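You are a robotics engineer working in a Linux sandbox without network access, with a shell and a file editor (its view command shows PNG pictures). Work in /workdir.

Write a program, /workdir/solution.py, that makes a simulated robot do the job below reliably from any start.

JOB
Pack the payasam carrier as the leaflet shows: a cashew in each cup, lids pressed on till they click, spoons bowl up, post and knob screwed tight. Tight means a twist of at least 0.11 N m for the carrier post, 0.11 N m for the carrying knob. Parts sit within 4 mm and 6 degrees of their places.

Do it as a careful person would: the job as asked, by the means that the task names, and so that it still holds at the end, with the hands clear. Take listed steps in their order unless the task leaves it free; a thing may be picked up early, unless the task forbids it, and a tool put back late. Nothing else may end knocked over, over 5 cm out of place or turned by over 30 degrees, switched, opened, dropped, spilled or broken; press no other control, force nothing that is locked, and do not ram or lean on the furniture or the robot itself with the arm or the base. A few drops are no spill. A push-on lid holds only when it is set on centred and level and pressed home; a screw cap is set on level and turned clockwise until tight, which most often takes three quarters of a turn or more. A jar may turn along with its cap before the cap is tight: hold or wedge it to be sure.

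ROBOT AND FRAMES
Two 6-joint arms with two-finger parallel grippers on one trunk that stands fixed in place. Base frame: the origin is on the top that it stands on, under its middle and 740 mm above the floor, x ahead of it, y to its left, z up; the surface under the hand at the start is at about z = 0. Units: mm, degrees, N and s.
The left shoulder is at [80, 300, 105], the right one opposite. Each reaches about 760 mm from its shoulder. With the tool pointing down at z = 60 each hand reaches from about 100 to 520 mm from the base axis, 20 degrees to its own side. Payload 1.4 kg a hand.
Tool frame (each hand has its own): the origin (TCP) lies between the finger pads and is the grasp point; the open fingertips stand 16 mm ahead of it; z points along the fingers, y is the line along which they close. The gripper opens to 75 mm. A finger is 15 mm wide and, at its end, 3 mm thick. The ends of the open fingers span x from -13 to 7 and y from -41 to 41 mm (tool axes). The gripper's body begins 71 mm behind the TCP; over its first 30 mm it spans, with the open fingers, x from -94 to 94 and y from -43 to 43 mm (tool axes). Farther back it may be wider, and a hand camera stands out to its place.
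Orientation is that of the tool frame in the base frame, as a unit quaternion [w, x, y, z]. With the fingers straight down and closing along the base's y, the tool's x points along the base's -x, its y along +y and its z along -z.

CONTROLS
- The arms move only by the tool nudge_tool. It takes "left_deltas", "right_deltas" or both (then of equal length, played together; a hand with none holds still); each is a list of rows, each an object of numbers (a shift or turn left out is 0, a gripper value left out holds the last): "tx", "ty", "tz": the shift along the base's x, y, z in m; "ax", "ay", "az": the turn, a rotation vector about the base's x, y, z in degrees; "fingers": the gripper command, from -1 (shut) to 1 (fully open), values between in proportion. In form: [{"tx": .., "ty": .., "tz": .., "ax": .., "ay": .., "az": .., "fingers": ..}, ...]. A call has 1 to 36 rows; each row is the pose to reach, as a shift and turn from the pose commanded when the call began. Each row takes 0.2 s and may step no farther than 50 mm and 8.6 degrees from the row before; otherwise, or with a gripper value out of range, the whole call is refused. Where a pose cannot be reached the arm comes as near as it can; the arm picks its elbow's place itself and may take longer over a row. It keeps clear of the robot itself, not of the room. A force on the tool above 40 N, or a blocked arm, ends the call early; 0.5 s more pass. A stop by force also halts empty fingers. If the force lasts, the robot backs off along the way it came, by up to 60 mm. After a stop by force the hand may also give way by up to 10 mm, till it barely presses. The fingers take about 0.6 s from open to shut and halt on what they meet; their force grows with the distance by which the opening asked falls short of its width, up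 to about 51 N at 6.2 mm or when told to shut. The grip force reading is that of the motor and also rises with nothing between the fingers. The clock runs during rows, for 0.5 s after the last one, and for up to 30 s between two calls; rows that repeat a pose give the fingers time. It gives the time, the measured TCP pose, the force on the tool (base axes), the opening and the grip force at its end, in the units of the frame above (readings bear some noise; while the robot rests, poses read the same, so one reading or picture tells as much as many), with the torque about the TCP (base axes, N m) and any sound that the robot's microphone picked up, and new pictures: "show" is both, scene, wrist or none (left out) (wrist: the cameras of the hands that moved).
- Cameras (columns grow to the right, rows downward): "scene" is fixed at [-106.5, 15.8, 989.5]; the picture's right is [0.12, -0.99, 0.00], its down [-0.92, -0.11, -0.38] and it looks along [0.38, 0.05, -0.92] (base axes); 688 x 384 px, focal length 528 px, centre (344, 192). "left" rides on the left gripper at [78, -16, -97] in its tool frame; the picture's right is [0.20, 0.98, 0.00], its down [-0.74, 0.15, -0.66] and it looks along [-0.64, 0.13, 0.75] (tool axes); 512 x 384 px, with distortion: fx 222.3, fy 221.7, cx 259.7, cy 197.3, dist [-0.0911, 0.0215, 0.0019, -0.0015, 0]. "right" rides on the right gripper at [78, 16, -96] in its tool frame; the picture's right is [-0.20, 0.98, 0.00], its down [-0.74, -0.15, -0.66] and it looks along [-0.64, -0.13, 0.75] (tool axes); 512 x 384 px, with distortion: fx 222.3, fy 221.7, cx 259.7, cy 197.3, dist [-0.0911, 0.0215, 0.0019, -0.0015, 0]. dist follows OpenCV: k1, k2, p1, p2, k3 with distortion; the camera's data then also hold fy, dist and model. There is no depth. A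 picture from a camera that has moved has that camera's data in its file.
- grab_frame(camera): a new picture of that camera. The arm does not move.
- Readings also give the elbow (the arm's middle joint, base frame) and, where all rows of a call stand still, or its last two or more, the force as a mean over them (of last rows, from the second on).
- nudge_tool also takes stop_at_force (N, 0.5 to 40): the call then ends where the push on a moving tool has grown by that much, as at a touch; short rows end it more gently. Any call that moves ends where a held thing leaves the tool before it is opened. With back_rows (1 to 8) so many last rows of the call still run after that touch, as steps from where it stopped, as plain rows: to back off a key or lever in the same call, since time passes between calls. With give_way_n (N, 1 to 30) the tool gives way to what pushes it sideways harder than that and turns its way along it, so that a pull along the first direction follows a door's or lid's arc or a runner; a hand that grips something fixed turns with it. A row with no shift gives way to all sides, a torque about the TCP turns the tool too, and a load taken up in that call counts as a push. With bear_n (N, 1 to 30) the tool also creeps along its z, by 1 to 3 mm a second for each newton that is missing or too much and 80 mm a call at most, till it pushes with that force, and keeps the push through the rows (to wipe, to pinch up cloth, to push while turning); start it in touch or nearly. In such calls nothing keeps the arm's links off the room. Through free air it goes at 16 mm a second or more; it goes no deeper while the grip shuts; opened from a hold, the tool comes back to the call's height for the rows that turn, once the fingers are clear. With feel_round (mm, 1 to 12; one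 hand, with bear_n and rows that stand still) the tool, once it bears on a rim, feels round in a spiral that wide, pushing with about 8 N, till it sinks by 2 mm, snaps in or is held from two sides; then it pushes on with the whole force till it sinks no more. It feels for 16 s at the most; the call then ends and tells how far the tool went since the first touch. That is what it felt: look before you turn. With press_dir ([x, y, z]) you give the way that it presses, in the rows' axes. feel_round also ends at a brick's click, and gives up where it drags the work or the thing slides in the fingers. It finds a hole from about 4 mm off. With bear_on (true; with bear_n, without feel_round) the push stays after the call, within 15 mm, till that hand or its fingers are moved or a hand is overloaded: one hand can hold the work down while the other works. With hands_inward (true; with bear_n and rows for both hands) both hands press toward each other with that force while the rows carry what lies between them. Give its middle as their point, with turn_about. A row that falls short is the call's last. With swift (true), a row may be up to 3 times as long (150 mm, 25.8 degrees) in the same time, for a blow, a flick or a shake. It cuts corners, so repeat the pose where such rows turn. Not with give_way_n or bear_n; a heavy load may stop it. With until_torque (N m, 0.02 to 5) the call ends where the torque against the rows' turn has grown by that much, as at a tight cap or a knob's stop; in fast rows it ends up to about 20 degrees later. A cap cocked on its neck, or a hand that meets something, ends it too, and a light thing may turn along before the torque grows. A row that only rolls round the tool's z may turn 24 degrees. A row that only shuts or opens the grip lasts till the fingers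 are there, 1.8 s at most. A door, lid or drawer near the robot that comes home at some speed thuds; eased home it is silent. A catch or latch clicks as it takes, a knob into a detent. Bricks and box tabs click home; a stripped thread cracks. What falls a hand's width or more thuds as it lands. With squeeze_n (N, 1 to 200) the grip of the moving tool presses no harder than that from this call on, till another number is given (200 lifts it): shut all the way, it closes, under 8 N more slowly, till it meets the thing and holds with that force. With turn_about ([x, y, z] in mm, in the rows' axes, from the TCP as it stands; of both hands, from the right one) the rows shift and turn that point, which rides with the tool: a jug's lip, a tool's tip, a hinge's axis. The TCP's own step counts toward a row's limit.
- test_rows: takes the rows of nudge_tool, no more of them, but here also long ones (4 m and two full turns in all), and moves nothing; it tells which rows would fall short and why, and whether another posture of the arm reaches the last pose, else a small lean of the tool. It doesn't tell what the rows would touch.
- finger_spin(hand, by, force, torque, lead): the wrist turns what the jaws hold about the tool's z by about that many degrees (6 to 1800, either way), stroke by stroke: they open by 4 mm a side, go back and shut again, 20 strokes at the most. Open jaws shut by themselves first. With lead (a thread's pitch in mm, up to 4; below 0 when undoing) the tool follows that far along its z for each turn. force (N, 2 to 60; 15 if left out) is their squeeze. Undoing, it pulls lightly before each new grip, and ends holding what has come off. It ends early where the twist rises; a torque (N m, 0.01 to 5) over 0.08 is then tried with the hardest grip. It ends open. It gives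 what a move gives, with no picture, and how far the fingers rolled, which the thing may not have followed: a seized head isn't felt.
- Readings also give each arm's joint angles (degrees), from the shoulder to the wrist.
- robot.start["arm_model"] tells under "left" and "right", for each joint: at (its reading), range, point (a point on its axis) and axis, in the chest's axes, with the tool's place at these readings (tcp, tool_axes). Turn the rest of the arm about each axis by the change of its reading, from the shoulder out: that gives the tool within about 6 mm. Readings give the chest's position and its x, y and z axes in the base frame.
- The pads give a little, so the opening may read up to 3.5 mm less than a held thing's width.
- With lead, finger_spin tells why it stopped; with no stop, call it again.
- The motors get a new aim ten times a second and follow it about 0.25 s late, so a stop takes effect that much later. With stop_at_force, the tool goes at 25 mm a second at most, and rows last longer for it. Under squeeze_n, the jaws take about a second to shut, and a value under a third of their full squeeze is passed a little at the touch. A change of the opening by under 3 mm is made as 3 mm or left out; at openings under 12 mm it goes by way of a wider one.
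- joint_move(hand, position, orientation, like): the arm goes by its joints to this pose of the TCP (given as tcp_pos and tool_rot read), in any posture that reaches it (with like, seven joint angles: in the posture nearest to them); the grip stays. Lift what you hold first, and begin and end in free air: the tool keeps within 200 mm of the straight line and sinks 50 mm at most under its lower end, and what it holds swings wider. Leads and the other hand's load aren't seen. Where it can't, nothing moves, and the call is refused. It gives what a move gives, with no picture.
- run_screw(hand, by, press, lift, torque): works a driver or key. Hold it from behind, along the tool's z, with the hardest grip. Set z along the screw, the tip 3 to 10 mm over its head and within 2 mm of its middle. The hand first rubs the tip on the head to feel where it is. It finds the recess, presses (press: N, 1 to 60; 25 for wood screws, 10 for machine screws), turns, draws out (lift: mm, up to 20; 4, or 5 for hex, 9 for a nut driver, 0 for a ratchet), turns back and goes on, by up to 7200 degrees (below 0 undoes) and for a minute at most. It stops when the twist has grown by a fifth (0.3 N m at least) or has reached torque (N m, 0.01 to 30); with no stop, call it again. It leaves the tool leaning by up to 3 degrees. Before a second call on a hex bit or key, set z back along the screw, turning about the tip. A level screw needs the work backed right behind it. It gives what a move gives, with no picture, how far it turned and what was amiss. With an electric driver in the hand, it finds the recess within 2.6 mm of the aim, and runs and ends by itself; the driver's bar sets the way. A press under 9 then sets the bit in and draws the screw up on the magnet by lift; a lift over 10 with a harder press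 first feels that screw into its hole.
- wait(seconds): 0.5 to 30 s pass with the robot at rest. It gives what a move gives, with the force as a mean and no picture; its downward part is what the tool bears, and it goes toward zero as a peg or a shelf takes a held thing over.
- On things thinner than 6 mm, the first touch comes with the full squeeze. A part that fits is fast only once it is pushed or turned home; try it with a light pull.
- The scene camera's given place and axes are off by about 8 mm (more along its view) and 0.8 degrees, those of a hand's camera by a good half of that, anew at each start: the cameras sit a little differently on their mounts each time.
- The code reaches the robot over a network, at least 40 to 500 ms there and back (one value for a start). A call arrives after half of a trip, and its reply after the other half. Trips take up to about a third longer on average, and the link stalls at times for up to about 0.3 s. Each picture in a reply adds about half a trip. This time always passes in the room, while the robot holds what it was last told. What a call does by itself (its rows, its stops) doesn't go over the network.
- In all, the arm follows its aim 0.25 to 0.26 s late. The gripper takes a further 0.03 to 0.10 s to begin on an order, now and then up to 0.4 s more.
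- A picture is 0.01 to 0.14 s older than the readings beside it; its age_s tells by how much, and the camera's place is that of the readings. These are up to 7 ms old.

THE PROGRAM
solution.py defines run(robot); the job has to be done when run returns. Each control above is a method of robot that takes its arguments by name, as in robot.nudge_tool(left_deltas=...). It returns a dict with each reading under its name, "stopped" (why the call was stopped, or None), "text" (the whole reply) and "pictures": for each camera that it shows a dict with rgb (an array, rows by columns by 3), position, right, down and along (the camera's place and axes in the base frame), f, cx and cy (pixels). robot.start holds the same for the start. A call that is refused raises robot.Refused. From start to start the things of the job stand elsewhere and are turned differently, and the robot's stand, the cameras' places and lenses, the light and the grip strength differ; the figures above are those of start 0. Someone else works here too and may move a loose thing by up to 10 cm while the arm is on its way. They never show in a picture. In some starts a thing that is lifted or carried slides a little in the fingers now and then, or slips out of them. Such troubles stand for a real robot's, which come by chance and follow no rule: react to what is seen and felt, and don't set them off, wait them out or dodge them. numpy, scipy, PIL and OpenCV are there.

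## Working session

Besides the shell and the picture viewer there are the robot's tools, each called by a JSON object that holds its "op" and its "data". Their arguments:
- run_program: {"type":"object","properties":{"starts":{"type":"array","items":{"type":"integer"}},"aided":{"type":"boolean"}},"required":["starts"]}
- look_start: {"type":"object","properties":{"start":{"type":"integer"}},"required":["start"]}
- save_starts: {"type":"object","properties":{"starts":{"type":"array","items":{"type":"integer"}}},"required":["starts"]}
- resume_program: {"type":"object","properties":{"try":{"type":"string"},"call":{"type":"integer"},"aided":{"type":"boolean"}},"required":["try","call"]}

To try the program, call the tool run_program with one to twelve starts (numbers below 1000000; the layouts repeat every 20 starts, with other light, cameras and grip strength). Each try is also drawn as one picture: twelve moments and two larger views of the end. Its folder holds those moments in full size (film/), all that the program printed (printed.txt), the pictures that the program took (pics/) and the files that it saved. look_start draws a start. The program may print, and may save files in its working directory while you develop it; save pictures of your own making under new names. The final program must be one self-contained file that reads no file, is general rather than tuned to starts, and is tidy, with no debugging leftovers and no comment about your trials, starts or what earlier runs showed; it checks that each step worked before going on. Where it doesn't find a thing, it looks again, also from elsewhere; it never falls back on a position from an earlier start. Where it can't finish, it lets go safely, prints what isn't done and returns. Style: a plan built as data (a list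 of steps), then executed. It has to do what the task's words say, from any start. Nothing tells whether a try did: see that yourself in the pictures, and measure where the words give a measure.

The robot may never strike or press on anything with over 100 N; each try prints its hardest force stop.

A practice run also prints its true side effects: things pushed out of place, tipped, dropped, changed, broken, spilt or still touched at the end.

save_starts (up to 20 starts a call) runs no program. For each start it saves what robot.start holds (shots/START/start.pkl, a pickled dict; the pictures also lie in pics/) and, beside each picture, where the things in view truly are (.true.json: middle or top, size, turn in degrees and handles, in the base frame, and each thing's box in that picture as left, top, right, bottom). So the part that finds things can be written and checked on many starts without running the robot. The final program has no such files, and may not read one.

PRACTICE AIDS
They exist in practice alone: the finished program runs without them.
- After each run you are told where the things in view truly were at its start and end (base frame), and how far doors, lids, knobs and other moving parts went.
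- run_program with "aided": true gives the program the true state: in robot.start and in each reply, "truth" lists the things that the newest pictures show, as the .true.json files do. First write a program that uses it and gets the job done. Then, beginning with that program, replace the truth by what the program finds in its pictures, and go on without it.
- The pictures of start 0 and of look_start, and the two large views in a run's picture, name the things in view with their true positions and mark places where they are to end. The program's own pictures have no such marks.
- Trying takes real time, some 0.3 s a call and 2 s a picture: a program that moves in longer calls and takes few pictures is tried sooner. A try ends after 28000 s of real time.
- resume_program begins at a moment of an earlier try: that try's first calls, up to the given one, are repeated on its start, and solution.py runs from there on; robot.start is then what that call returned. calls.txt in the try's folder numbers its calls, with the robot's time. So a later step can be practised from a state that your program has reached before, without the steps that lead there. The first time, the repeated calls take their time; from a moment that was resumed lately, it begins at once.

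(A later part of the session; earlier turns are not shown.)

```bash
cd /workdir && sed -n 1,440p src/e_job.py
```

```text
# --------------------------------------------------------------------- job

TILTS = np.arange(-30, 46, 5.)
SWEEP = ((190, -60), (200, 80), (210, 220), (210, 360), (210, 490), (300, 430), (300, 280), (300, 130))
SWEEP_VARIANTS = ((0, 0, 10), (25, 50, -25), (-20, -60, 10), (30, -20, -5))
LOOSE_KINDS = (PLATE, CUP, LID, KNOB, WASHER, POST, SPOON, CASHEW)
NUDGED = resting(5, 0.1, 3)
DITHER = ((0, 0), (0, 0), (1.5, 0), (-1.5, 0), (0, 1.5), (0, -1.5), (3, 0), (-3, 0))
PITCH, TIGHT = 1.25, 0.18
ARMS_APART, FORK, CLAMP = 115, 9, 25
ATTEMPTS = 12


@dataclass
class Seat:
    """Where a part is set: its pose on a parent, and how far above that its foot meets the mouth."""
    parent: Body
    local: np.ndarray
    depth: float = 0
    play: float = 2

    def pose(self):
        return self.parent.pose() @ self.local if self.parent else self.local

    def offset(self, body):
        return apply(inv(self.pose()), body.place())

    def holds(self, body, sunk=0.):
        """Whether a part sits here, this far below where it was set."""
        offset = apply(inv(self.pose()), body.middle()) - body.kind.shape.middle + sunk * UP
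        if body.kind is CASHEW:
            return norm(offset[:2]) < 16 and abs(offset[2]) < 9
        local = inv(self.pose()) @ body.pose()
        if body.kind is SPOON:
            return norm(apply(local, BOWL * UP)[:2]) < 6 and abs(offset[2]) < 3
        return norm(offset[:2]) < (5 if body.kind is LID else 3.8) and abs(offset[2]) < 3 and lean(local) < 5.5


@dataclass
class Grasp:
    """A way to move a part: the arm, its tilt, its yaws on the part and at the seat, how far off the part's
    middle it closes, and how much wider than the part it opens."""
    cost: float
    body: Body = None
    arm: Arm = None
    tilt: float = 0
    take: float = 0
    leave: float = 0
    shift: np.ndarray = None
    spare: float = 0

    def opening(self):
        return jaws(self.body.kind, self.take, self.spare)

    def tool(self, height=0.):
        return frame(self.shift + height * UP) @ self.body.pose() @ gripping(self.body.kind, self.take, self.tilt)


def cheapest(grasps):
    """The best of some grasps that the robot allows."""
    ranked = sorted(grasps, key=lambda grasp: grasp.cost)[:150]
    return next((grasp for grasp in ranked if grasp.arm.allows(grasp.tool(), grasp.opening())), Grasp(np.inf))


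def jaws(kind, yaw, spare):
    """How wide the fingers open for a part."""
    if kind is CASHEW:
        return np.hypot(17 * np.cos(yaw * RAD), 25 * np.sin(yaw * RAD)) + spare
    return kind.width + spare + 0 * yaw


def gripping(kind, yaw, tilt):
    """The tool's pose in the frame of a part that it grips, with the fingers' lowest corner on the part."""
    axes, edge = pointing(yaw, tilt), np.interp(tilt, (-23, 0, 15, 45), (-7, 0, 0, 4))
    height = kind.tips + np.maximum((4 - edge) * np.sin(tilt * RAD), -(8 + edge) * np.sin(tilt * RAD))
    return frame(np.multiply.outer(height, UP) - axes @ TIP - axes[..., 0] * np.expand_dims(edge, -1), axes)


def slipping(body):
    """The doubt about a held part that may have slid or swung in the fingers."""
    shift = lever(body.local[:3, 3] - TIP + 5 * UP)
    return shift @ spread(2, 0.3, 3, 1, 6, 2) @ shift.T


def settling(body):
    """The doubt about a part that was let go and may have dropped or tipped a little."""
    if body.kind is CASHEW:
        return spread(4, 4, 2, 4, 4, 15)
    if body.kind is SPOON:
        shift = lever((DECK - TUBE_TOP) * UP)
        return shift @ spread(1.5, 0.5, 0.2, 2, 4, 3) @ shift.T
    return spread(2, 2, 2.5, 4, 4, 4)


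def straying(body):
    """The doubt about a part that is about to be taken and may have been nudged since it was last seen."""
    if body.kind is SPOON:
        return settling(body) + (body.parent is None) * NUDGED
    return resting(5, 0.1, 45) if body.kind is CASHEW else NUDGED


class Job:
    def __init__(self, robot):
        self.room = Room(robot)
        self.arms, self.packed, self.done = self.room.arms, {}, []
        self.tried, self.undo, self.apart = [], None, ARMS_APART

    # ---- finding things

    def park(self, arm):
        place = np.array([210, 400 * arm.side, 180])
        if norm(arm.place() - place) > 30:
            self.room.travel(arm, frame(place, pointing(20 * arm.side, 12)), pace=40)

    def call(self, arm):
        """Makes room for this arm."""
        self.park(self.room.other(arm))

    def nearest(self, place):
        return min(self.arms, key=lambda arm: norm(place - arm.chain.points[0]))

    def inspect(self, arm, place, back, height, yaw, tilt=15, doubts=None):
        """Looks at a place from above, turned by yaw from the arm's own heading."""
        yaw += arm.heading(place)
        return self.room.view(arm, place * [1, 1, 0] + spin(yaw) @ (-back, 0, height), yaw, tilt, doubts)

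    def find_carrier(self, arm):
        room = self.room
        middle = room.carrier.place()[1] if room.carrier else 0
        for y, z in ((60, 190), (-60, 190), (160, 190), (0, 210), (-130, 180), (250, 190)):
            shot = room.view(arm, (190, middle + y * arm.side, z), -20 * arm.side, 10)
            if room.sees_carrier(shot) or room.catch_carrier(shot):
                return
        raise Trouble('the carrier was not found')

    def calibrate(self, arm):
        """Has a camera see the carrier from several sides."""
        room, seen = self.room, 0
        self.call(arm)
        self.find_carrier(arm)
        for back, height, yaw, tilt in ((60, 190, 0, 15), (15, 140, 45, 25), (15, 140, -45, 25)) * 3:
            shot = self.inspect(arm, room.carrier.place(), back, height, yaw, tilt)
            seen = seen + 1 if shot.shows(room.carrier) else int(room.catch_carrier(shot))
            if seen == 3:
                return
        raise Trouble(f'the {arm.name} camera cannot follow the carrier')

    def sweep(self, arm, ahead, aside, tilt):
        """Pictures of this arm's half of the table."""
        self.call(arm)
        return [self.room.view(arm, (x + ahead, (y + aside) * arm.side, 175), -25 * arm.side * (y < 100), tilt)
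                for x, y in SWEEP]

    def notice(self, shots):
        """Adds the things that are still missing and that these shots show."""
        room = self.room
        for kind in LOOSE_KINDS:
            missing = kind.count - len(room.all(kind))
            if not missing:
                continue
            cov = spread(4, 3, 0.5, 2, 3, 1) if kind is SPOON else resting(3.5, 0.2, 15 * (kind is CASHEW))
            found = [(score, room.backing(kind, pose, cov, shots), pose)
                     for score, pose in room.search(kind, shots, missing + 3) if score > 0.09]
            for score, support, pose in sorted(found, key=lambda f: -f[0] * f[1] ** 2)[:missing]:
                if support > kind.clear and score * support > 0.04:
                    room.add(kind, pose, cov)
                    say('NOTICED', kind.name, pose[:3, 3].round(), round(score, 2), round(support, 2))
                    if kind is SPOON and all(norm(b.place() - pose[:3, 3]) > 20 for b in room.all(STAND)):
                        room.add(STAND, frame(pose[:3, 3] - (3, 0, 0)), resting(3))

    def survey(self):
        room, shots = self.room, []
        for arm in self.arms:
            seen = 0
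            for yaw, opening in ((25, 75), (25, 50), (10, 62), (40, 75), (0, 55), (30, 65)):
                if seen < 3:
                    room.travel(arm, frame((270, 260 * arm.side, 230), pointing(-yaw * arm.side, 45)), opening, 40)
                    arm.grip(opening)
                    seen += room.see_fingers(arm)
            self.park(arm)
        for arm in self.arms:
            self.calibrate(arm)
            shots += self.sweep(arm, *SWEEP_VARIANTS[0])
        room.find_trays(shots)
        self.notice(shots)
        self.recount_spoons(shots)
        self.hunt(lambda: [k for k in LOOSE_KINDS if k is not CASHEW and len(room.all(k)) < k.count], 2)
        far = np.median([b.place()[0] for b in room.all(SPOON)] or room.carrier.place()[0] + 100)
        room.leaflet = np.array([far + 45, room.carrier.place()[1], 0])

    def recount_spoons(self, shots):
        """Spoons are so thin that these shots only tell where to take more of them from close by."""
        places = [body.place() for body in self.room.all(SPOON)]
        if places:
            shots = shots + self.surround(np.median(places, 0))
            self.room.bodies = [body for body in self.room.bodies if body.kind not in (SPOON, STAND)]
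            self.notice(shots)

    def hunt(self, wanted, rounds):
        """Sweeps the table from other viewpoints for as long as some kinds are wanted."""
        for variant in (SWEEP_VARIANTS[1:] + SWEEP_VARIANTS[:1])[:rounds]:
            for arm in self.arms[::1 if {CUP, CASHEW} & set(wanted()) else -1]:
                if wanted():
                    self.notice(self.sweep(arm, *variant))

    def loose(self, kind):
        return [body for body in self.room.all(kind) if body not in self.packed.values()]

    def in_tube(self, body):
        """Whether this is a spoon on the carrier: steel before steel, which only the fingers can tell to be gone."""
        return body.kind is SPOON and self.room.aboard(body)

    def lose(self, body, pose):
        """Marks a part as one to be sought round this pose."""
        body.attach(None, pose, NUDGED)
        body.misses = 3

    def surround(self, place):
        """Pictures of a place from three sides."""
        arm = self.nearest(place)
        self.call(arm)
        far = norm((place - arm.chain.points[0])[:2]) > 230
        return [self.inspect(arm, place, 50 if far else -50, 175, yaw, 10 if far else -20) for yaw in (-40, 0, 40)]

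    def keep_carrier(self):
        """Finds the carrier again if it is no longer seen where it was."""
        if self.room.carrier.misses > 1:
            arm = self.nearest(self.room.carrier.place())
            self.call(arm)
            self.find_carrier(arm)

    def take_stock(self, kind):
        """Forgets what is no longer seen, and searches until a loose thing of this kind is known."""
        room = self.room
        self.keep_carrier()
        for body in [b for k in LOOSE_KINDS if k is kind or k is not SPOON for b in self.loose(k)]:
            if body.misses > 2 and not self.in_tube(body):
                say('LOST', body.kind.name, body.place().round())
                room.bodies.remove(body)
                self.notice(self.surround(body.place()))
        self.hunt(lambda: [] if self.loose(kind) else [kind], 4)
        if not self.loose(kind):
            raise Missing(f'no {kind.name} was found')

    # ---- choosing grasps

    def elbow_room(self, arm, body, tools, yaws, spare, inside=None):
        """How far the open hand stays from other things at each of these poses, and the shut one from the rims."""
        opened, shut = (hand_cloud(arm, jaws(body.kind, yaws, wider)) for wider in (spare - 1, min(spare, 0)))
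        clear = self.room.clearance(tools, opened, [body, inside])
        return np.minimum(clear, self.room.clearance(tools, shut, self.room.bodies)) if body.kind.low else clear

    def costs(self, arm, body, pose, yaws, rise, spare, inside=None):
        """What it costs to open and shut the hand round a part at this pose, for each yaw and tilt."""
        room = self.room
        yaw, tilt = (grid.ravel() for grid in np.meshgrid(yaws, TILTS, indexing='ij'))
        tools = pose @ gripping(body.kind, yaw, tilt)
        margin = arm.postures(np.array([tools, raised(tools, rise)]))[1].reshape(2, -1).min(0)
        fits = margin > 2
        cost, tools = np.full(len(tools), np.inf), tools[fits]
        if fits.any():
            points = apply(tools, hand_cloud(arm, jaws(body.kind, yaw[fits], spare)))
            clear = self.elbow_room(arm, body, tools, yaw[fits], spare, inside)
            cramped = np.max([keep - norm((points - each.chain.points[0])[..., :2], axis=2).min(1)
                              for each, keep in ((arm, 85), (room.other(arm), 140))], 0)
            aside = wrapped(bearing(tools[:, :3, 1]) - 90 - arm.heading(pose[:3, 3]))
            cost[fits] = (np.maximum(9 - margin[fits], 0) ** 2 / 8 + np.maximum(8 - clear, 0) ** 2 / 4
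                          + np.maximum(cramped / 10, 0) ** 2 + (aside / 60) ** 2
                          + np.where((clear < 0) | (cramped > 42), np.inf, 0))
        return cost.reshape(len(yaws), -1)

    def failures(self, near):
        """The grasps, with their headings, that this step has already tried at a place."""
        return [(grasp, heading) for grasp, place, heading in self.tried if norm(place - near) < 25]

    def grasps(self, body, start, seat):
        """The ways for either arm to move a part from a pose to a seat; those like one that failed cost more."""
        kind, found, around = body.kind, [], np.arange(0, 360, 10.)
        takes = np.array(kind.sides, float) if kind.sides else around
        leaves, headings = takes if kind is SPOON else around, takes + bearing(start[:3, 0])
        gap, away = self.room.nearest_rim(start[:3, 3])
        fits = [(0 * away, kind.spare)]
        if kind.low and gap < kind.width / 2 + 23:
            fits = [(run * away, spare) for run in (0, 3, 6) for spare in {kind.spare, 10}]
        for arm in self.arms:
            leaving = self.costs(arm, body, seat.pose(), leaves, seat.depth + 10, 11,
                                 seat.parent if kind is CASHEW else None)
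            liking = ((TILTS - 12) / 13) ** 2 + 2 * body.misses + sum(
                0.5 + 3 * np.exp(-(wrapped(headings[:, None] - heading) / 30) ** 2 - ((TILTS - grasp.tilt) / 20) ** 2)
                for grasp, heading in self.failures(start[:3, 3]) if grasp.arm is arm)
            for shift, spare in fits:
                along, across, _ = abs(np.transpose(shift @ spin(headings))[..., None])
                cost = self.costs(arm, body, frame(shift) @ start, takes, 42 if kind is SPOON else 15, spare)
                cost += liking + leaving.min(0) + (along / 3) ** 2 + (5 * across / spare) ** 2 + (kind.spare - spare) / 3
                cost += (kind is CASHEW) * np.sin(takes[:, None] * RAD) ** 2 * (1 + along)
                cost += np.where((across < spare / 2 - 1) & (along < (7 if kind is CASHEW else 4)), 0, np.inf)
                found += [Grasp(cost[i, k], body, arm, TILTS[k], takes[i], leaves[leaving[:, k].argmin()], shift, spare)
                          for i, k in np.argwhere(cost < np.inf)]
        return found

    def clear_spot(self, body):
        """The seat on the table, between the arms, that has most room round it."""
        room = self.room
        spots = np.array([(x, y, 0.) for x in range(150, 261, 20) for y in range(-100, 101, 20)])
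        x, y, _, radius = room.obstacles([body]).T
        room_left = (np.hypot(spots[:, :1] - x, spots[:, 1:2] - y) - radius).min(1) - body.kind.shape.radius
        spot = spots[np.argmax(np.minimum(room_left, 40) - 0.05 * norm(spots - (200, 0, 0), axis=1))]
        return Seat(None, frame(spot + room.floor(spot) * UP))

    def spare_seat(self, body):
        """Where a part can be left for a while: a spoon in a free tube, anything else on the table."""
        if body.kind is not SPOON:
            return self.clear_spot(body)
        seats = [self.seat(step) for step in PLAN if step.kind is SPOON and step not in self.packed]
        return min(seats, key=lambda seat: seat.pose()[1, 3])

    def route(self, kind, seat):
        """How to move a loose part, and where to: its seat, or a stop where it is taken anew."""
        bodies = self.loose(kind)
        bodies = [body for body in bodies if self.room.aboard(body)] or bodies
        direct = cheapest(grasp for body in bodies for grasp in self.grasps(body, body.pose(), seat))
        routes = [(direct.cost, direct, seat)]
        for body in bodies if direct.cost > 7 else ():
            stop = self.spare_seat(body)
            if norm(stop.offset(body)) > 15:
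                first = cheapest(self.grasps(body, body.pose(), stop))
                onward = min((grasp.cost for grasp in self.grasps(body, stop.pose(), seat)), default=np.inf)
                routes.append((first.cost + onward + 5, first, stop))
        return min(routes, key=lambda route: route[0])

    # ---- taking and leaving

    def take(self, grasp):
        room, arm, body, kind, aim = self.room, grasp.arm, grasp.body, grasp.body.kind, grasp.tool
        above = kind.shape.height - kind.tips
        close = min(above, 25) + 6

        def check():
            before = bearing(body.pose()[:3, 0])
            shot = room.look(arm, {body: straying(body)})
            if not (shot.shows(body) or self.in_tube(body) and room.sees_carrier(shot)):
                body.misses += 3
                raise Trouble(f'the {kind.name} is not where it was')
            if not kind.sides:
                grasp.take += before - bearing(body.pose()[:3, 0])

        self.call(arm)
        for each in self.arms:
            each.clicked = False
        self.tried.append((grasp, body.place(), grasp.take + bearing(body.pose()[:3, 0])))
        room.travel(arm, aim(above + 25), max(grasp.opening(), 0 if kind is CASHEW else 45))
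        check()
        if self.elbow_room(arm, body, aim(), grasp.take, grasp.spare)[0] < -2:
            raise Trouble(f'there is no room for the fingers at the {kind.name}')
        arm.drive(arm.reaching(aim(close)), 12, grasp.opening())
        arm.settle(aim(close), 1.5, TIP)
        check()
        last = 0 if not kind.low else 4 if self.elbow_room(arm, body, aim(), grasp.take, grasp.spare)[0] > 5 else close
        if last < close:
            arm.drive(arm.reaching(aim(last + 2)), 8)
            arm.settle(aim(last), 1.2, TIP)
            room.look(arm)
        arm.settle(aim(last), 0.7 if last == close else 1.1, TIP)
        if last:
            arm.descend(aim())
        self.pinch(arm, body)
        arm.drive(arm.reaching(raised(arm.pose(), np.array([14, 28, 42] if kind is SPOON else [15]))), 8)
        self.watch(arm)

    def shove(self, body):
        """Pushes a hemmed-in cashew along the rim, with the fingers as a fork; returns whether there was a way."""
        room, arm, start, found = self.room, self.nearest(body.place()), body.pose(), []
        for way in np.outer((1, -1), np.cross(UP, room.nearest_rim(body.place())[1])):
            yaws = bearing(way) - bearing(start[:3, 0]) + np.add.outer((0, 180), (-10, 0, 10)).ravel()
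            cost = sum(self.costs(arm, body, frame(run * way) @ start, yaws, 15, -FORK) for run in (-22, 15, 50))
            found += [Grasp(cost[i, k] + (TILTS[k] / 13) ** 2, body, arm, TILTS[k], yaws[i], 0, -22 * way, -FORK)
                      for i, k in np.argwhere(cost < np.inf) if way @ unit(body.place() - arm.chain.points[0]) > -0.3]
        grasp = cheapest(found)
        if grasp.cost == np.inf:
            return False
        say('SHOVE', body.place().round(), round(grasp.cost, 1), grasp.tilt, round(wrapped(grasp.take + bearing(body.pose()[:3, 0]))), grasp.shift.round())
        self.call(arm)
        room.travel(arm, grasp.tool(30), grasp.opening())
        room.look(arm)
        arm.settle(grasp.tool(14), 1.2, TIP)
        arm.drive(arm.reaching(frame(np.outer(np.linspace(0, -3.3, 6), grasp.shift)) @ grasp.tool(0.5)), 5)
        arm.rise(45)
        self.lose(body, frame(-3 * grasp.shift) @ start)
        return True

    def shut(self, arm, body):
        kind = body.kind
        arm.grip(0, squeeze_n=kind.squeeze)
        arm.grip(0)
        if not kind.width - kind.give < arm.width < kind.width + kind.give / 3:
            self.room.belief.loosen(body, resting(2, 0.1, 5))
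            if kind is CASHEW or kind is SPOON and arm.width < 1:
                self.lose(body, body.pose())
            raise Trouble(f'the fingers closed to {arm.width} mm on the {kind.name}')

    def pinch(self, arm, body):
        """Shuts the fingers on a part, which they centre between their pads."""
        kind = body.kind
        self.shut(arm, body)
        local = inv(arm.pose()) @ body.pose()
        pinch = apply(local, (kind.tips + 5) * UP)
        local = twisted(local, np.array([0, -pinch[1], 0, 0, 0, 0]), pinch)
        axis = local[:3, 2]
        local = twisted(local, np.r_[0, 0, 0, np.cross(axis, unit(axis * [1, 0, 1])) / RAD], pinch * [1, 0, 1])
        shift = lever(local[:3, 3] - pinch)
        cov = shift @ spread(0.8, 0.3, 0.8, 0.6, 1.5, 1) @ shift.T
        if kind is CASHEW:
            cov += spread(1, 1, 1, 6, 6, 6)
        body.attach(arm, arm.pose() @ local, cov)
        arm.held = body

    def clamp(self, arm):
        """Squeezes a soft part so that it cannot swing; it is then too far out of shape to be followed in pictures."""
        arm.grip(0, squeeze_n=CLAMP)
        arm.held.squashed = True
        say('  clamped', arm.width)

    def holding(self, arm):
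        return arm.held and arm.width > arm.held.kind.width - arm.held.kind.give - 2

    def watch(self, arm, helper=None, doubts=None):
        """Checks that the part is still in the fingers and how it sits there, from two sides if there is a helper."""
        room, body = self.room, arm.held
        if not self.holding(arm):
            raise Trouble(f'the {body.kind.name} slipped out of the fingers')
        room.belief.loosen(body, slipping(body) * (0.15 if helper else 0.01))
        shot = room.look(arm, {} if helper and body.kind is SPOON else {body: slipping(body), **(doubts or {})})
        return room.look(helper, {body: slipping(body)}) if helper else shot

    def bring_helper(self, grasp, seat):
        """Sets the idle hand where its camera sees the seat from the side; None if there is no such place."""
        room, arm, helper = self.room, grasp.arm, self.room.other(grasp.arm)
        self.apart, arm.hindered = self.apart + 15 * arm.hindered, False
```

```bash
cd /workdir && sed -n 441,850p src/e_job.py
```

```text
        target, heading = seat.pose()[:3, 3], helper.heading(seat.pose()[:3, 3])
        work = np.array([self.carrying(grasp, seat, height) for height in np.linspace(0, seat.depth + 70, 4)])
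        busy, cloud = np.vstack(arm.chain.bones(arm.reaching(work))), hand_cloud(helper, FULL_OPENING)
        poses = np.array([frame(target * [1, 1, 0] + spin(heading + yaw) @ (-back, 0, 0) + height * UP,
                                pointing(heading + yaw, tilt))
                          for back in (95, 115, 135, 160, 190) for height in (125, 150)
                          for tilt in (45, 35, 25, 15, 0) for yaw in (0, 20, -20, 40, -40)])
        joints, margin = helper.postures(poses)
        fits = (margin > 5) & (norm((poses[:, :3, 3] - helper.chain.points[0])[:, :2], axis=1) > 110)
        for pose, bones in zip(poses[fits], helper.chain.bones(joints[fits])):
            if cdist(bones, busy).min() < self.apart or room.clearance(pose, cloud)[0] < 18:
                continue
            path = room.course(helper, pose, FULL_OPENING)
            passed = np.vstack(np.linspace([helper.joints, *path[:-1]], path, 6))
            if cdist(np.vstack(helper.chain.bones(passed)), busy).min() > self.apart - 15:
                helper.drive(path, 35, FULL_OPENING)
                say('  helper', np.flatnonzero((poses == pose).all((1, 2))), round(cdist(bones, busy).min()))
                return helper

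    def carrying(self, grasp, seat, height, aside=(0, 0)):
        """The tool's pose that has the held part upright, this far above its seat, and the fingers off the table."""
        body, goal = grasp.arm.held, seat.pose()
        axes = spin(bearing(goal[:3, 0])) @ pointing(grasp.leave, grasp.tilt)
        place = apply(goal, spin(grasp.leave) @ (*aside, height))
        if body.kind is not CASHEW:
            axes = righting(axes @ body.local[:3, 2], 20 if seat.parent else 6) @ axes
        pose = frame(place - axes @ body.local[:3, 3], axes)
        return raised(pose, max(self.room.floor(place) + height - apply(pose, TIP)[2], 0))

    def lower(self, grasp, seat, height, aside=(0, 0), pace=3):
        grasp.arm.drive(grasp.arm.reaching(self.carrying(grasp, seat, height, aside)), pace, pressing=True)

    def stir(self, grasp, seat, height):
        """Circles under light pressure, to let the part find its mouth."""
        ways = [(r * c, r * s) for r, c, s in zip((1.5, 2, 2, 2, 2, 2, 2, 0), *arc(0, 420, 8))]
        grasp.arm.drive(grasp.arm.reaching(np.array([self.carrying(grasp, seat, height, way) for way in ways])),
                        1.5, pressing=True)

    def hover(self, grasp, seat):
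        """Carries the held part to above its seat, and makes sure that the carrier is still there."""
        room, arm = self.room, grasp.arm
        for _ in range(3):
            height = max(seat.depth + 18, TUBE_TOP + 12 - seat.pose()[2, 3])
            room.travel(arm, self.carrying(grasp, seat, height), pace=25)
            if room.sees_carrier(self.watch(arm, doubts={room.carrier: NUDGED})):
                return
            say('  CARRIER?')
            self.find_carrier(arm)
        raise Trouble('the carrier cannot be made out')

    def insert(self, grasp, seat):
        """Lines the held part up over its seat and lets it down, until it goes in; returns the helper, if any."""
        arm, mouth = grasp.arm, seat.depth
        body = arm.held
        self.hover(grasp, seat)
        helper = self.bring_helper(grasp, seat)
        self.watch(arm, helper)
        if body.kind is WASHER:
            self.clamp(arm)
        start = body.local
        for aside in DITHER:
            slid = between(start, body.local)
            if body.kind is not SPOON and (abs(slid[4]) > 20 or slid[2] < -7):
                raise Trouble(f'the {body.kind.name} has shifted in the fingers')
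            arm.drive(arm.reaching(self.carrying(grasp, seat, mouth + 8, aside)), 8)
            if helper and arm.hindered:
                self.call(arm)
                helper = self.bring_helper(grasp, seat)
            arm.settle(self.carrying(grasp, seat, mouth + 4, aside), 1.8, body.local[:3, 3])
            self.watch(arm, helper)
            arm.settle(self.carrying(grasp, seat, mouth + 3, aside), seat.play, body.local[:3, 3])
            probe = max(mouth - 8, -3)
            self.lower(grasp, seat, probe, aside)
            say('  first', seat.offset(body).round(1), round(lean(body.pose()), 1), arm.force)
            if seat.offset(body)[2] > max(mouth - 3, 3) and body.kind is not SPOON:
                self.stir(grasp, seat, probe)
                say('  stirred', seat.offset(body).round(1), round(lean(body.pose()), 1), arm.force)
            self.watch(arm, helper)
            say('  seen', seat.offset(body).round(1), round(lean(body.pose()), 1))
            if body.kind is SPOON:
                if seat.offset(body)[2] < mouth - 3.5 and norm(seat.offset(body)[:2]) < 7:
                    self.prop(grasp, seat)
                    return helper
                continue
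            for push in (3, 6):
                if 1.2 < seat.offset(body)[2] < mouth - 2.5 and lean(body.pose()) < 10:
                    self.lower(grasp, seat, -push, pace=4)
                    self.watch(arm, helper)
                    say('  second', seat.offset(body).round(1), round(lean(body.pose()), 1), arm.force)
            if seat.holds(body):
                return helper
        raise Trouble(f'the {body.kind.name} does not go in')

    def dip(self, grasp, seat):
        """Holds a cashew just inside its cup, so high that the fingers can open without meeting the wall."""
        arm = grasp.arm
        self.hover(grasp, seat)
        for height in (seat.depth + 8, seat.depth):
            arm.settle(self.carrying(grasp, seat, height), seat.play, arm.held.local[:3, 3], 6)
            self.watch(arm)
        say('  seen', seat.offset(arm.held).round(1), round(lean(arm.held.pose()), 1))

    def set_down(self, grasp, seat):
        """Stands the held part on the table."""
        arm = grasp.arm
        self.room.travel(arm, self.carrying(grasp, seat, 25), pace=25)
        self.watch(arm)
        arm.drive(arm.reaching(self.carrying(grasp, seat, 12)), 8)
        arm.settle(self.carrying(grasp, seat, 9), 2, arm.held.local[:3, 3])
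        self.lower(grasp, seat, -2)

    def bring(self, grasp, seat):
        """Puts the held part on a seat and returns a shot of it there."""
        body = grasp.arm.held
        approach = self.set_down if not seat.parent else self.dip if body.kind is CASHEW else self.insert
        helper = approach(grasp, seat)
        shot = self.let_go(grasp.arm, seat)
        if self.in_tube(body):
            side = helper and self.room.look(helper, {body: settling(body)})
            shot = side if side and side.shows(body) else self.review(grasp.arm, body, 0)
        return shot

    def prop(self, grasp, seat):
        """Stands a spoon flat against that wall of its tube which its bowl weighs to, so that it stays upright."""
        arm, body, goal = grasp.arm, grasp.arm.held, seat.pose()
        bowl = apply(body.local, BOWL * UP)

        def foot_first(height):
            pose = self.carrying(grasp, seat, height, (TUBE_PLAY + 2.5, 0))
            return twisted(pose, np.r_[0, 0, 0, -1.7 * goal[:3, 1]], apply(pose, body.local[:3, 3]))

        self.lower(grasp, seat, 18, pace=4)
        arm.drive(arm.reaching(np.array([foot_first(12), foot_first(5)])), 3)
        arm.settle(foot_first(4), 1.2, bowl)
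        say('  slid', seat.offset(body).round(1), round(lean(body.pose()), 1), arm.force)
        for height in (0.5, -2.5):
            arm.drive(arm.reaching(foot_first(height)), 3, pressing=True)
        say('  down', seat.offset(body).round(1), (apply(inv(seat.pose()), apply(arm.pose(), bowl))).round(1), arm.force)
        for _ in range(10):
            x, y, _ = apply(inv(goal) @ arm.pose(), bowl)
            if x > TUBE_PLAY + 1.1:
                break
            arm.drive(arm.edging(bowl, goal[:3, :3] @ (min(TUBE_PLAY + 2.2 - x, 1.8), -y / 2, 0)))
        say('  canted', seat.offset(body).round(1), (apply(inv(seat.pose()), apply(arm.pose(), bowl))).round(1), arm.force)
        if seat.offset(body)[2] > 15:
            raise Trouble('the spoon sticks in its tube')

    def let_go(self, arm, seat):
        body, arm.held = arm.held, None
        arm.drive(arm.joints)
        pose = body.pose()
        arm.grip({CASHEW: arm.width + 7, SPOON: 36}.get(body.kind, body.kind.width + 10))
        rest = {CASHEW: seat.offset(body) * [1, 1, 0], SPOON: (TUBE_PLAY, 0, 0)}.get(body.kind, seat.offset(body) / 2)
        place = apply(seat.pose(), rest)
        body.attach(seat.parent, frame(place, righting(pose[:3, 2]) @ pose[:3, :3]), settling(body) / 4)
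        return self.withdraw(arm, body)

    def withdraw(self, arm, body):
        arm.rise(body.kind.shape.height - body.kind.tips + 15)
        return self.room.look(arm, {body: settling(body)})

    def review(self, arm, body, yaw):
        """Looks at a part on the carrier from one side."""
        self.call(arm)
        return self.inspect(arm, body.place(), 25, max(150, body.middle()[2] + 70), yaw, 5, {body: settling(body)})

    def confirm(self, arm, shot, body, seat, sunk=0.):
        """Raises if a part is seen to be out of its seat, or missed there; in doubt it is looked at from other sides."""
        for yaw in (30, -30, 0, None):
            say('  placed', seat.offset(body).round(1), apply(inv(seat.pose()) @ body.pose(), BOWL * UP)[:2].round(1) if body.kind is SPOON else '', round(lean(body.pose()), 1), shot.fits.get(body) and round(shot.fits[body].support, 2))
            if shot.shows(body) and seat.holds(body, sunk) and (body.kind is not CASHEW or shot.shows(seat.parent)):
                return
            if yaw is not None:
                shot = self.review(arm, body, yaw)
        if body.kind is CASHEW and seat.parent.misses > 2:
            raise Missing('the cup has left its ring')
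        if body.kind is not CASHEW and (body.misses > 2 or not seat.holds(body, sunk)):
            raise Trouble(f'the {body.kind.name} does not sit right')

    def home(self, body):
        """The seat that a loose part can be put back on, if any."""
        if body.kind not in (SPOON, CASHEW) and not self.room.aboard(body):
            return Seat(None, frame(body.place(), spin(bearing(body.pose()[:3, 0]))))

    def set_aside(self, anywhere):
        """Frees the hand of a part that could not be placed, where it lay or, failing that, on a spare seat."""
        grasp, home = self.undo
        arm, body, self.undo = grasp.arm, grasp.body, (grasp, None)
        self.call(arm)
        seat = home or (self.clear_spot if anywhere else self.spare_seat)(body)
        yaw = grasp.take if home or seat.parent else arm.heading(seat.pose()[:3, 3])
        self.bring(Grasp(0, body, arm, grasp.tilt, yaw, yaw), seat)

    def move(self, kind, seat):
        """Brings a loose part to a seat, handing it over on the way if that is easier."""
        for _ in range(4):
            self.take_stock(kind)
            cost, grasp, stop = self.route(kind, seat)
            body = grasp.body or self.loose(kind)[0]
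            if kind is CASHEW and (cost > 20 or len(self.failures(body.place())) > 1) and self.shove(body):
                continue
            if cost == np.inf:
                raise Trouble(f'no arm can bring a {kind.name} there')
            say('ROUTE', kind.name, body.place().round(), stop.pose()[:3, 3].round(), round(grasp.cost, 1), grasp.arm.name, grasp.tilt, round(wrapped(grasp.take + bearing(body.pose()[:3, 0]))), grasp.leave, grasp.shift.round(), 'direct' if stop is seat else 'relay')
            self.undo = grasp, self.home(body)
            self.take(grasp)
            say('  width', grasp.arm.width)
            shot = self.bring(grasp, stop)
            if stop is seat:
                self.confirm(grasp.arm, shot, body, seat)
                return body
        raise Trouble(f'the {kind.name} did not get to its seat')

    def recover(self, anywhere=False):
        """After a mishap, sets down what is still held and gets both hands free."""
        for arm in self.arms:
            body = arm.held
            if body:
                arm.grip(0)
            if self.holding(arm):
                arm.rise(15)
                self.set_aside(anywhere)
                continue
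            if body:
                arm.held = None
                self.lose(body, frame(body.place() * [1, 1, 0]))
            arm.grip(min(arm.width + 12, FULL_OPENING))
            arm.rise(np.clip(150 - arm.place()[2], 0, 45))

    # ---- fastening

    def best_swing(self, body):
        """The arm, tilt and yaws that give the widest stroke round a part."""
        found = []
        for arm in self.arms:
            yaws = arm.heading(body.place()) + np.arange(100, -101, -5.)
            costs = self.costs(arm, body, frame(body.place()), yaws, 5, body.kind.spare)
            costs -= ((yaws - yaws[20]) / 60)[:, None] ** 2
            for tilt, cost in zip(TILTS, costs.T):
                blocked = np.r_[-1, np.flatnonzero(cost > 2), len(yaws)]
                k = np.diff(blocked).argmax()
                span = yaws[blocked[k] + 1:blocked[k + 1]][:35]
                found.append((len(span) - abs(tilt - 3) / 5, arm, tilt, span))
        return max(found, key=lambda swing: swing[0])[1:]

    def stroke(self, arm, body, yaws, around):
        """Grips a part and turns it through these yaws; returns how far it got and whether it resisted."""
        room, kind = self.room, body.kind
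        arm.drive(arm.reaching(around(np.linspace(self.yaw(arm, yaws), yaws[0], len(yaws)))), 12)
        room.look(arm)
        arm.settle(around(yaws[0]), 1.6, TIP)
        self.shut(arm, body)
        turns = (yaws[1:] - yaws[0])[:, None] * [0, 0, PITCH / 360, 0, 0, 1]
        path = arm.reaching(np.array([twisted(arm.pose(), twist, body.place()) for twist in turns]))
        limit = dict(bear_n=6, press_dir=[0, 0, -1], until_torque=TIGHT) if yaws[1] < yaws[0] else {}
        resisted = 'torque' in (arm.drive(path, **limit)['stopped'] or '')
        turned = yaws[0] - self.yaw(arm, yaws)
        arm.grip(kind.width + 14)
        body.local[2, 3] -= turned / 360 * PITCH
        room.belief.loosen(body, spread(0.1, 0.1, 0.4, 0.1, 0.1, 0))
        room.belief.loosen(room.carrier, resting(0.6, 0, 0.5))
        room.look(arm, {room.carrier: resting(3, 0.1, 15)})
        return turned, resisted

    def yaw(self, arm, near):
        return wrapped(bearing(arm.pose()[:3, 1]) - 90 - np.mean(near)) + np.mean(near)

    def screw(self, body, seat, sink):
        """Turns a part clockwise, stroke by stroke, until it is down and resists."""
        room, kind = self.room, body.kind
        arm, tilt, yaws = self.best_swing(body)
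        say('SWING', arm.name, tilt, round(yaws[0]), round(yaws[-1]))

        def around(yaw):
            return frame(body.place()) @ gripping(kind, yaw, tilt + 0 * yaw)

        self.call(arm)
        room.travel(arm, raised(around(yaws[0]), kind.shape.height - kind.tips + 15), kind.width + 16)
        if not room.sees_carrier(room.look(arm, {room.carrier: NUDGED})):
            room.carrier.misses += 2
            raise Trouble('the carrier is not where it was')
        arm.drive(arm.reaching(raised(around(yaws[0]), np.array([20, 10, 2]))), 8)
        total, stops = 0, 0
        while stops < 2 and total < sink / PITCH * 360 + 900:
            turned, resisted = self.stroke(arm, body, yaws, around)
            total, stops = total + max(turned, 20), stops + 1 if resisted else 0
            say('  stroke', round(turned), resisted, seat.offset(body).round(2), round(lean(body.pose()), 1), arm.torque, room.carrier.place().round(1), round(bearing(room.carrier.pose()[:3, 0]), 1))
        if seat.offset(body)[2] > 2.5 - sink:
            for _ in range(int(min(total, 900) / np.ptp(yaws)) + 1):
                self.stroke(arm, body, yaws[::-1], around)
            self.withdraw(arm, body)
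            raise Misfit(f'the {kind.name} does not run down its thread')
        self.confirm(arm, self.withdraw(arm, body), body, seat, sink)

    def press(self, body, seat, sink):
        """Presses a lid home with the shut fingertips, harder and harder until it clicks."""
        room, arm = self.room, self.nearest(body.place())
        top = apply(body.pose(), (0, 0, body.kind.shape.height))
        axes = np.array([pointing(arm.heading(top) + yaw, tilt)
                         for tilt in TILTS[TILTS >= 0] for yaw in (0, 20, -20, 40, -40)])
        poses = frame(top - axes @ TIP, axes)
        clear = room.clearance(poses, hand_cloud(arm, 0), [body, seat.parent])
        pose = poses[np.argmax((arm.postures(raised(poses, 15))[1] > 6) & (clear > 8))]

        def aim(height):
            return frame(apply(body.pose(), (body.kind.shape.height + height) * UP) - top) @ pose

        self.call(arm)
        room.travel(arm, aim(25), 30)
        if not room.sees_carrier(room.look(arm, {room.carrier: NUDGED})):
            room.carrier.misses += 2
            raise Trouble('the carrier is not where it was')
        arm.drive(arm.reaching(aim(6)), 8, 0)
        arm.grip(0, squeeze_n=25)
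        arm.settle(aim(3), 1.2, TIP)
        for force in (12, 18, 24, 30, 30):
            arm.command([arm.joints + arm.lag] * 12, bear_n=force, press_dir=[0, 0, -1])
            say('  press', force, (apply(arm.pose(), TIP) - top).round(1), arm.force)
            if arm.clicked:
                break
        arm.rise(25)
        arm.grip(FULL_OPENING)
        if not arm.clicked:
            room.look(arm, {body: settling(body)})
            raise Misfit('the lid does not click')
        body.attach(seat.parent, raised(seat.pose(), -sink), spread(*[0.3] * 6))

    # ---- steps

    def seat(self, step):
        parent = self.packed[step.on] if step.on else self.room.carrier
        return Seat(parent, frame(step.at), step.depth, step.play)

    def do(self, step):
        seat = self.seat(step)
        if step not in self.packed:
            self.packed[step] = self.move(step.kind, seat)
        if step.fasten:
            self.keep_carrier()
            step.fasten(self, self.packed[step], seat, step.sink)
        self.done.append(step)

    def attempt(self, step):
        """Does a step, beginning it anew after each mishap; returns whether it got done."""
        self.tried, self.apart = [], ARMS_APART
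        for mishaps in range(ATTEMPTS):
            try:
                if mishaps:
                    self.recover()
                self.do(step)
                return True
            except (Trouble, self.room.robot.Refused) as trouble:
                say('TROUBLE', trouble)
                print(f'{step.text}: {trouble}')
                if isinstance(trouble, Missing):
                    break
                if isinstance(trouble, Misfit):
                    self.packed.pop(step, None)
        return False

    def leave(self):
        """Lets go safely and takes both hands away."""
        for tidy, how in ((self.recover, False), (self.recover, True), *((self.park, arm) for arm in self.arms)):
            try:
                tidy(how)
            except (Trouble, self.room.robot.Refused) as trouble:
                print(trouble)


@dataclass(frozen=True)
class Step:
    """One part to pack: where it is set, on the carrier or on an earlier step's part, and what then fastens it."""
    text: str
    kind: Kind
    at: tuple
    depth: float
    play: float = 0.6
    on: 'Step' = None
    fasten: object = None
    sink: float = 0


THE_POST = Step('post screwed on the stud', POST, (0, 0, DECK + 5.4), 5.6, fasten=Job.screw, sink=4.8)
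THE_CUPS = [Step(f'cup {n} in its ring', CUP, (*ring, DECK + 1), RING_TOP - DECK - 1, 1.0)
            for n, ring in enumerate(RINGS, 1)]
PLAN = [
    THE_POST,
    *THE_CUPS,
    *(Step(f'cashew in cup {n}', CASHEW, (0, 0, 40), 8, 2, cup) for n, cup in enumerate(THE_CUPS, 1)),
    *(Step(f'lid pressed on cup {n}', LID, (0, 0, 46.8), 7.8, 0.7, cup, Job.press, 1.2)
      for n, cup in enumerate(THE_CUPS, 1)),
    Step('keeper plate on the post', PLATE, (0, 0, 60.2), 31.8, on=THE_POST),
    Step('washer on the post', WASHER, (0, 0, 71.8), 20.2, on=THE_POST),
    Step('knob screwed on the post', KNOB, (0, 0, 86.8), 5.4, on=THE_POST, fasten=Job.screw, sink=6.6),
    *(Step(f'spoon in tube {n}', SPOON, (*tube, DECK + 0.5), TUBE_TOP - DECK, 0.8) for n, tube in enumerate(TUBES, 1)),
]


def run(robot):
    job = Job(robot)
    try:
        job.survey()
        for step in PLAN:
            if not job.attempt(step):
                break
    except (Trouble, robot.Refused) as trouble:
        print(trouble)
    job.leave()
    missing = [step.text for step in PLAN if step not in job.done]
    print('Not done: ' + '; '.join(missing) if missing else 'The carrier is packed.')
```

```bash
cd /workdir && ls runs | tail -8 && cat dev/tr.sh dev/sum.sh && cat src/z_dev.py
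```

```text
042_start98
042_start99
043_start200
043_start202
043_start213
043_start218
043_start97
043_start99
#!/bin/bash
# tr.sh run from to [pattern to drop]
awk -v a=$2 -v b=$3 '$1+0>=a && $1+0<=b' /workdir/runs/$1/trace.txt | sed 's/  */ /g; s/\[ /[/g; s/ \]/]/g; s/np.float64//g' | grep -v -E "${4:-XXXX}" | cut -c1-${W:-170}
#!/bin/bash
# summary of full runs
for d in /workdir/runs/$1_start*; do echo "== ${d##*_} last: $(grep CKPT $d/trace.txt | tail -1)"; grep -E 'STEP|TRUE|TROUBLE|LOST|CARRIER|relay|other arm|Trace|Error|  !' $d/trace.txt | grep -v "snap\|click\|so far\|torque grew" | sed 's/  */ /g; s/\[ /[/g' | awk '/STEP/{printf " |%s",$3; next} /TRUE/{x=$4;y=$5;gsub(/[][]/,"",x);gsub(/[][]/,"",y); r=sqrt(x*x+y*y); if($3!="cashew" && (r>2.9||$(NF-2)>2||($3=="spoon"&&($NF>3||$NF<-3)))) printf " T%.1f/t%s/y%s",r,$(NF-2),$NF; next} /relay/{printf " relay"; next} /other arm/{printf " GUARD"; next} /  ?!/{printf " {%s %s}",$1,substr($0,index($0,"!")+2,48); next} {printf " <%s>",$0}' | fold -w 400; echo; done


import pickle as _pk, time as _tm, traceback as _tb, io as _io
class _Rec:
    def __init__(s, robot):
        s._r, s.log, s.start, s.Refused, s.base = robot, [], robot.start, robot.Refused, 0
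    def __getattr__(s, name):
        if name.startswith('_'): raise AttributeError(name)
        f = getattr(s._r, name)
        def call(**kw):
            rep = f(**kw); keep = dict(rep)
            if rep.get('pictures'):
                keep['pictures'] = {c: {**p, 'rgb': None} for c, p in rep['pictures'].items()}
            s.log.append((name, kw, keep))
            odd = [l for l in rep['text'].split('\n') if l and not l.startswith(('left_', 'right_', 'left joints', 'right joints', 'time', 'chest', 'pic', 'truth'))]
            key = ' '.join(odd)[:60]; same = key == getattr(s, '_key', None) and 'reach' in key; s._key = key
            if name not in ('grab_frame', 'test_rows') and (rep['stopped'] or odd) and not same: say('  !', ' | '.join(odd)[:300], [k for k in rep if 'sound' in k or 'heard' in k])
            return rep
        return call
_KINDS = {k.name: k for k in list(globals().values()) if isinstance(k, Kind)}
_CLS = {k: v for k, v in globals().items() if isinstance(v, type) and v.__module__ == __name__}
def say(*a):
    with open('trace.txt', 'a') as f: print(REC.base + len(REC.log), *a, file=f)
def _dump(obj, name):
    class P(_pk.Pickler):
        def persistent_id(s, o):
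            if isinstance(o, Kind): return 'K' + o.name
            if isinstance(o, _Rec): return 'R'
            if isinstance(o, Step): return 'S%d' % PLAN.index(o)
            if isinstance(o, type) and _CLS.get(o.__name__) is o: return 'C' + o.__name__
    with open(name, 'wb') as f: P(f).dump(obj)
def _load(name):
    class U(_pk.Unpickler):
        def persistent_load(s, p): return REC if p == 'R' else PLAN[int(p[1:])] if p[0] == 'S' else (_KINDS if p[0] == 'K' else _CLS)[p[1:]]
    return U(open(name, 'rb')).load()
def ckpt(job, name=''):
    n = REC.base + len(REC.log); _dump(job, f'ck_{n}.pkl'); say('CKPT', name)
def resume(run, n):
    REC.base = n; job = _load(f'/workdir/runs/{run}/ck_{n}.pkl')
    for k, v in dict(done=list(job.packed), tried=[], undo=None).items(): job.__dict__.setdefault(k, v)
    return job
def truth(name, near):
    for n, kw, r in REC.log[::-1]:
        if n == 'grab_frame' and r.get('truth'):
            c = [t for t in r['truth'] if name in t['name']]
            if c:
                t = min(c, key=lambda t: norm(np.array(t['centre']) - near)); return t['centre'], t['tilt'], t['yaw']
            return
_NAMES = dict(cup='payasam cup', lid='cup lid', post='carrier post', knob='knob', washer='washer', plate='keeper', spoon='spoon', cashew='cashew')
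_CAR = [None]
def _err(room, b):
    c = truth('carrier base', 0); _CAR[0] = c = c or _CAR[0]
    t = truth(_NAMES[b.kind.name], b.middle())
    if not (t and c and room.carrier): return ''
    e = b.middle() - room.carrier.middle() - (np.array(t[0]) - c[0])
    return f'ERR{e.round(0)} {t[1]}/{lean(b.pose()):.0f}' if norm(e) < 40 else ''
def _true(job, step):
    b = job.packed.get(step); c = truth('carrier base', 0) or _CAR[0]
    t = b and truth(_NAMES[b.kind.name], b.middle())
    if t and c:
        at = np.array(step.at, float) + (step.on.at if step.on else 0)
        d = np.array(t[0]) - apply(frame(np.array(c[0]) * [1, 1, 0], spin(wrapped(c[2], 90))), at)
        say('TRUE', b.kind.name, d[:2].round(1), t[0][2], 'tilt', t[1], 'yaw', round(wrapped(t[2] - c[2], 90)))
def finish(job):
    for step in PLAN:
        if step not in job.done and not job.attempt(step): break
    job.leave(); print('done', len(job.done))
_attempt = Job.attempt
def _attempt2(self, step):
    if not self.done and not self.packed: ckpt(self, 'survey')
    say('STEP', PLAN.index(step), step.text); r = _attempt(self, step); _true(self, step); ckpt(self, f'after {PLAN.index(step)} {r}'); return r
Job.attempt = _attempt2
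def _draw(room, shot, s=1.5):
    im = cv2.resize(np.clip((shot.image / 20) ** 2 - 8, 0, 255).astype(np.uint8)[:, :, ::-1], None, fx=s, fy=s, interpolation=cv2.INTER_CUBIC); tx = []
    for b, f in shot.fits.items():
        P = outline(shot, b.kind.shape, b.pose(), room.screens(shot, b), 4)[0]
        if not len(P) or not f: continue
        U = shot.project(P)
        for u, v in U: cv2.circle(im, (int((u + .5) * s * 16 - 8), int((v + .5) * s * 16 - 8)), 7, (0, 255, 0) if f.support > b.kind.clear else (0, 0, 255), -1, cv2.LINE_AA, 4)
    im = im[::-1, ::-1].copy(); n = REC.base + len(REC.log)
    cv2.putText(im, str(n), (5, 20), 0, .7, (0, 0, 255), 2); cv2.imwrite(f'o_{n:04d}.jpg', im, [1, 88])
_look = Room.look
def _look2(self, arm, doubts=None):
    before = {b: b.local.copy() for b in self.bodies}; p0 = arm.place()
    shot = _look(self, arm, doubts); _draw(self, shot)
    say('  look', arm.name[0], (arm.place() - p0).round(1), *[f'{b.kind.name}:{f.support:.2f}/{f.share:.1f}' + (f'>{between(before[b], b.local).round(1)}' if norm(between(before[b], b.local)) > 1 else '') for b, f in shot.fits.items() if f and (b in (doubts or {}) or b is arm.held or b is self.carrier or f.support < b.kind.clear and f.share > .5 or norm(between(before[b], b.local)) > 3)], *[_err(self, a.held) for a in self.arms if a.held])
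    return shot
Room.look = _look2
_settle = Arm.settle
def _settle2(self, goal, tolerance, point=(0, 0, 0), *a, **k):
    n = len(REC.log); e0 = apply(self.pose(), point) - apply(goal, point); r = _settle(self, goal, tolerance, point, *a, **k)
    say('  settle', len(REC.log) - n, e0.round(1), '->', (apply(self.pose(), point) - apply(goal, point)).round(1), between(goal, self.pose())[3:].round(1)); return r
Arm.settle = _settle2
_run = run
def run(robot):
    np.set_printoptions(suppress=True, linewidth=200)
    rec, t0, c0 = _Rec(robot), _tm.time(), _tm.process_time()
    globals()['REC'] = rec
    try: globals().get('experiment', _run)(rec)
    except Exception: say(_tb.format_exc()); print(_tb.format_exc()[-600:])
    _pk.dump((dict(robot.start), rec.log), open('log.pkl', 'wb'))
    print('real', round(_tm.time() - t0), 'cpu', round(_tm.process_time() - c0))
```

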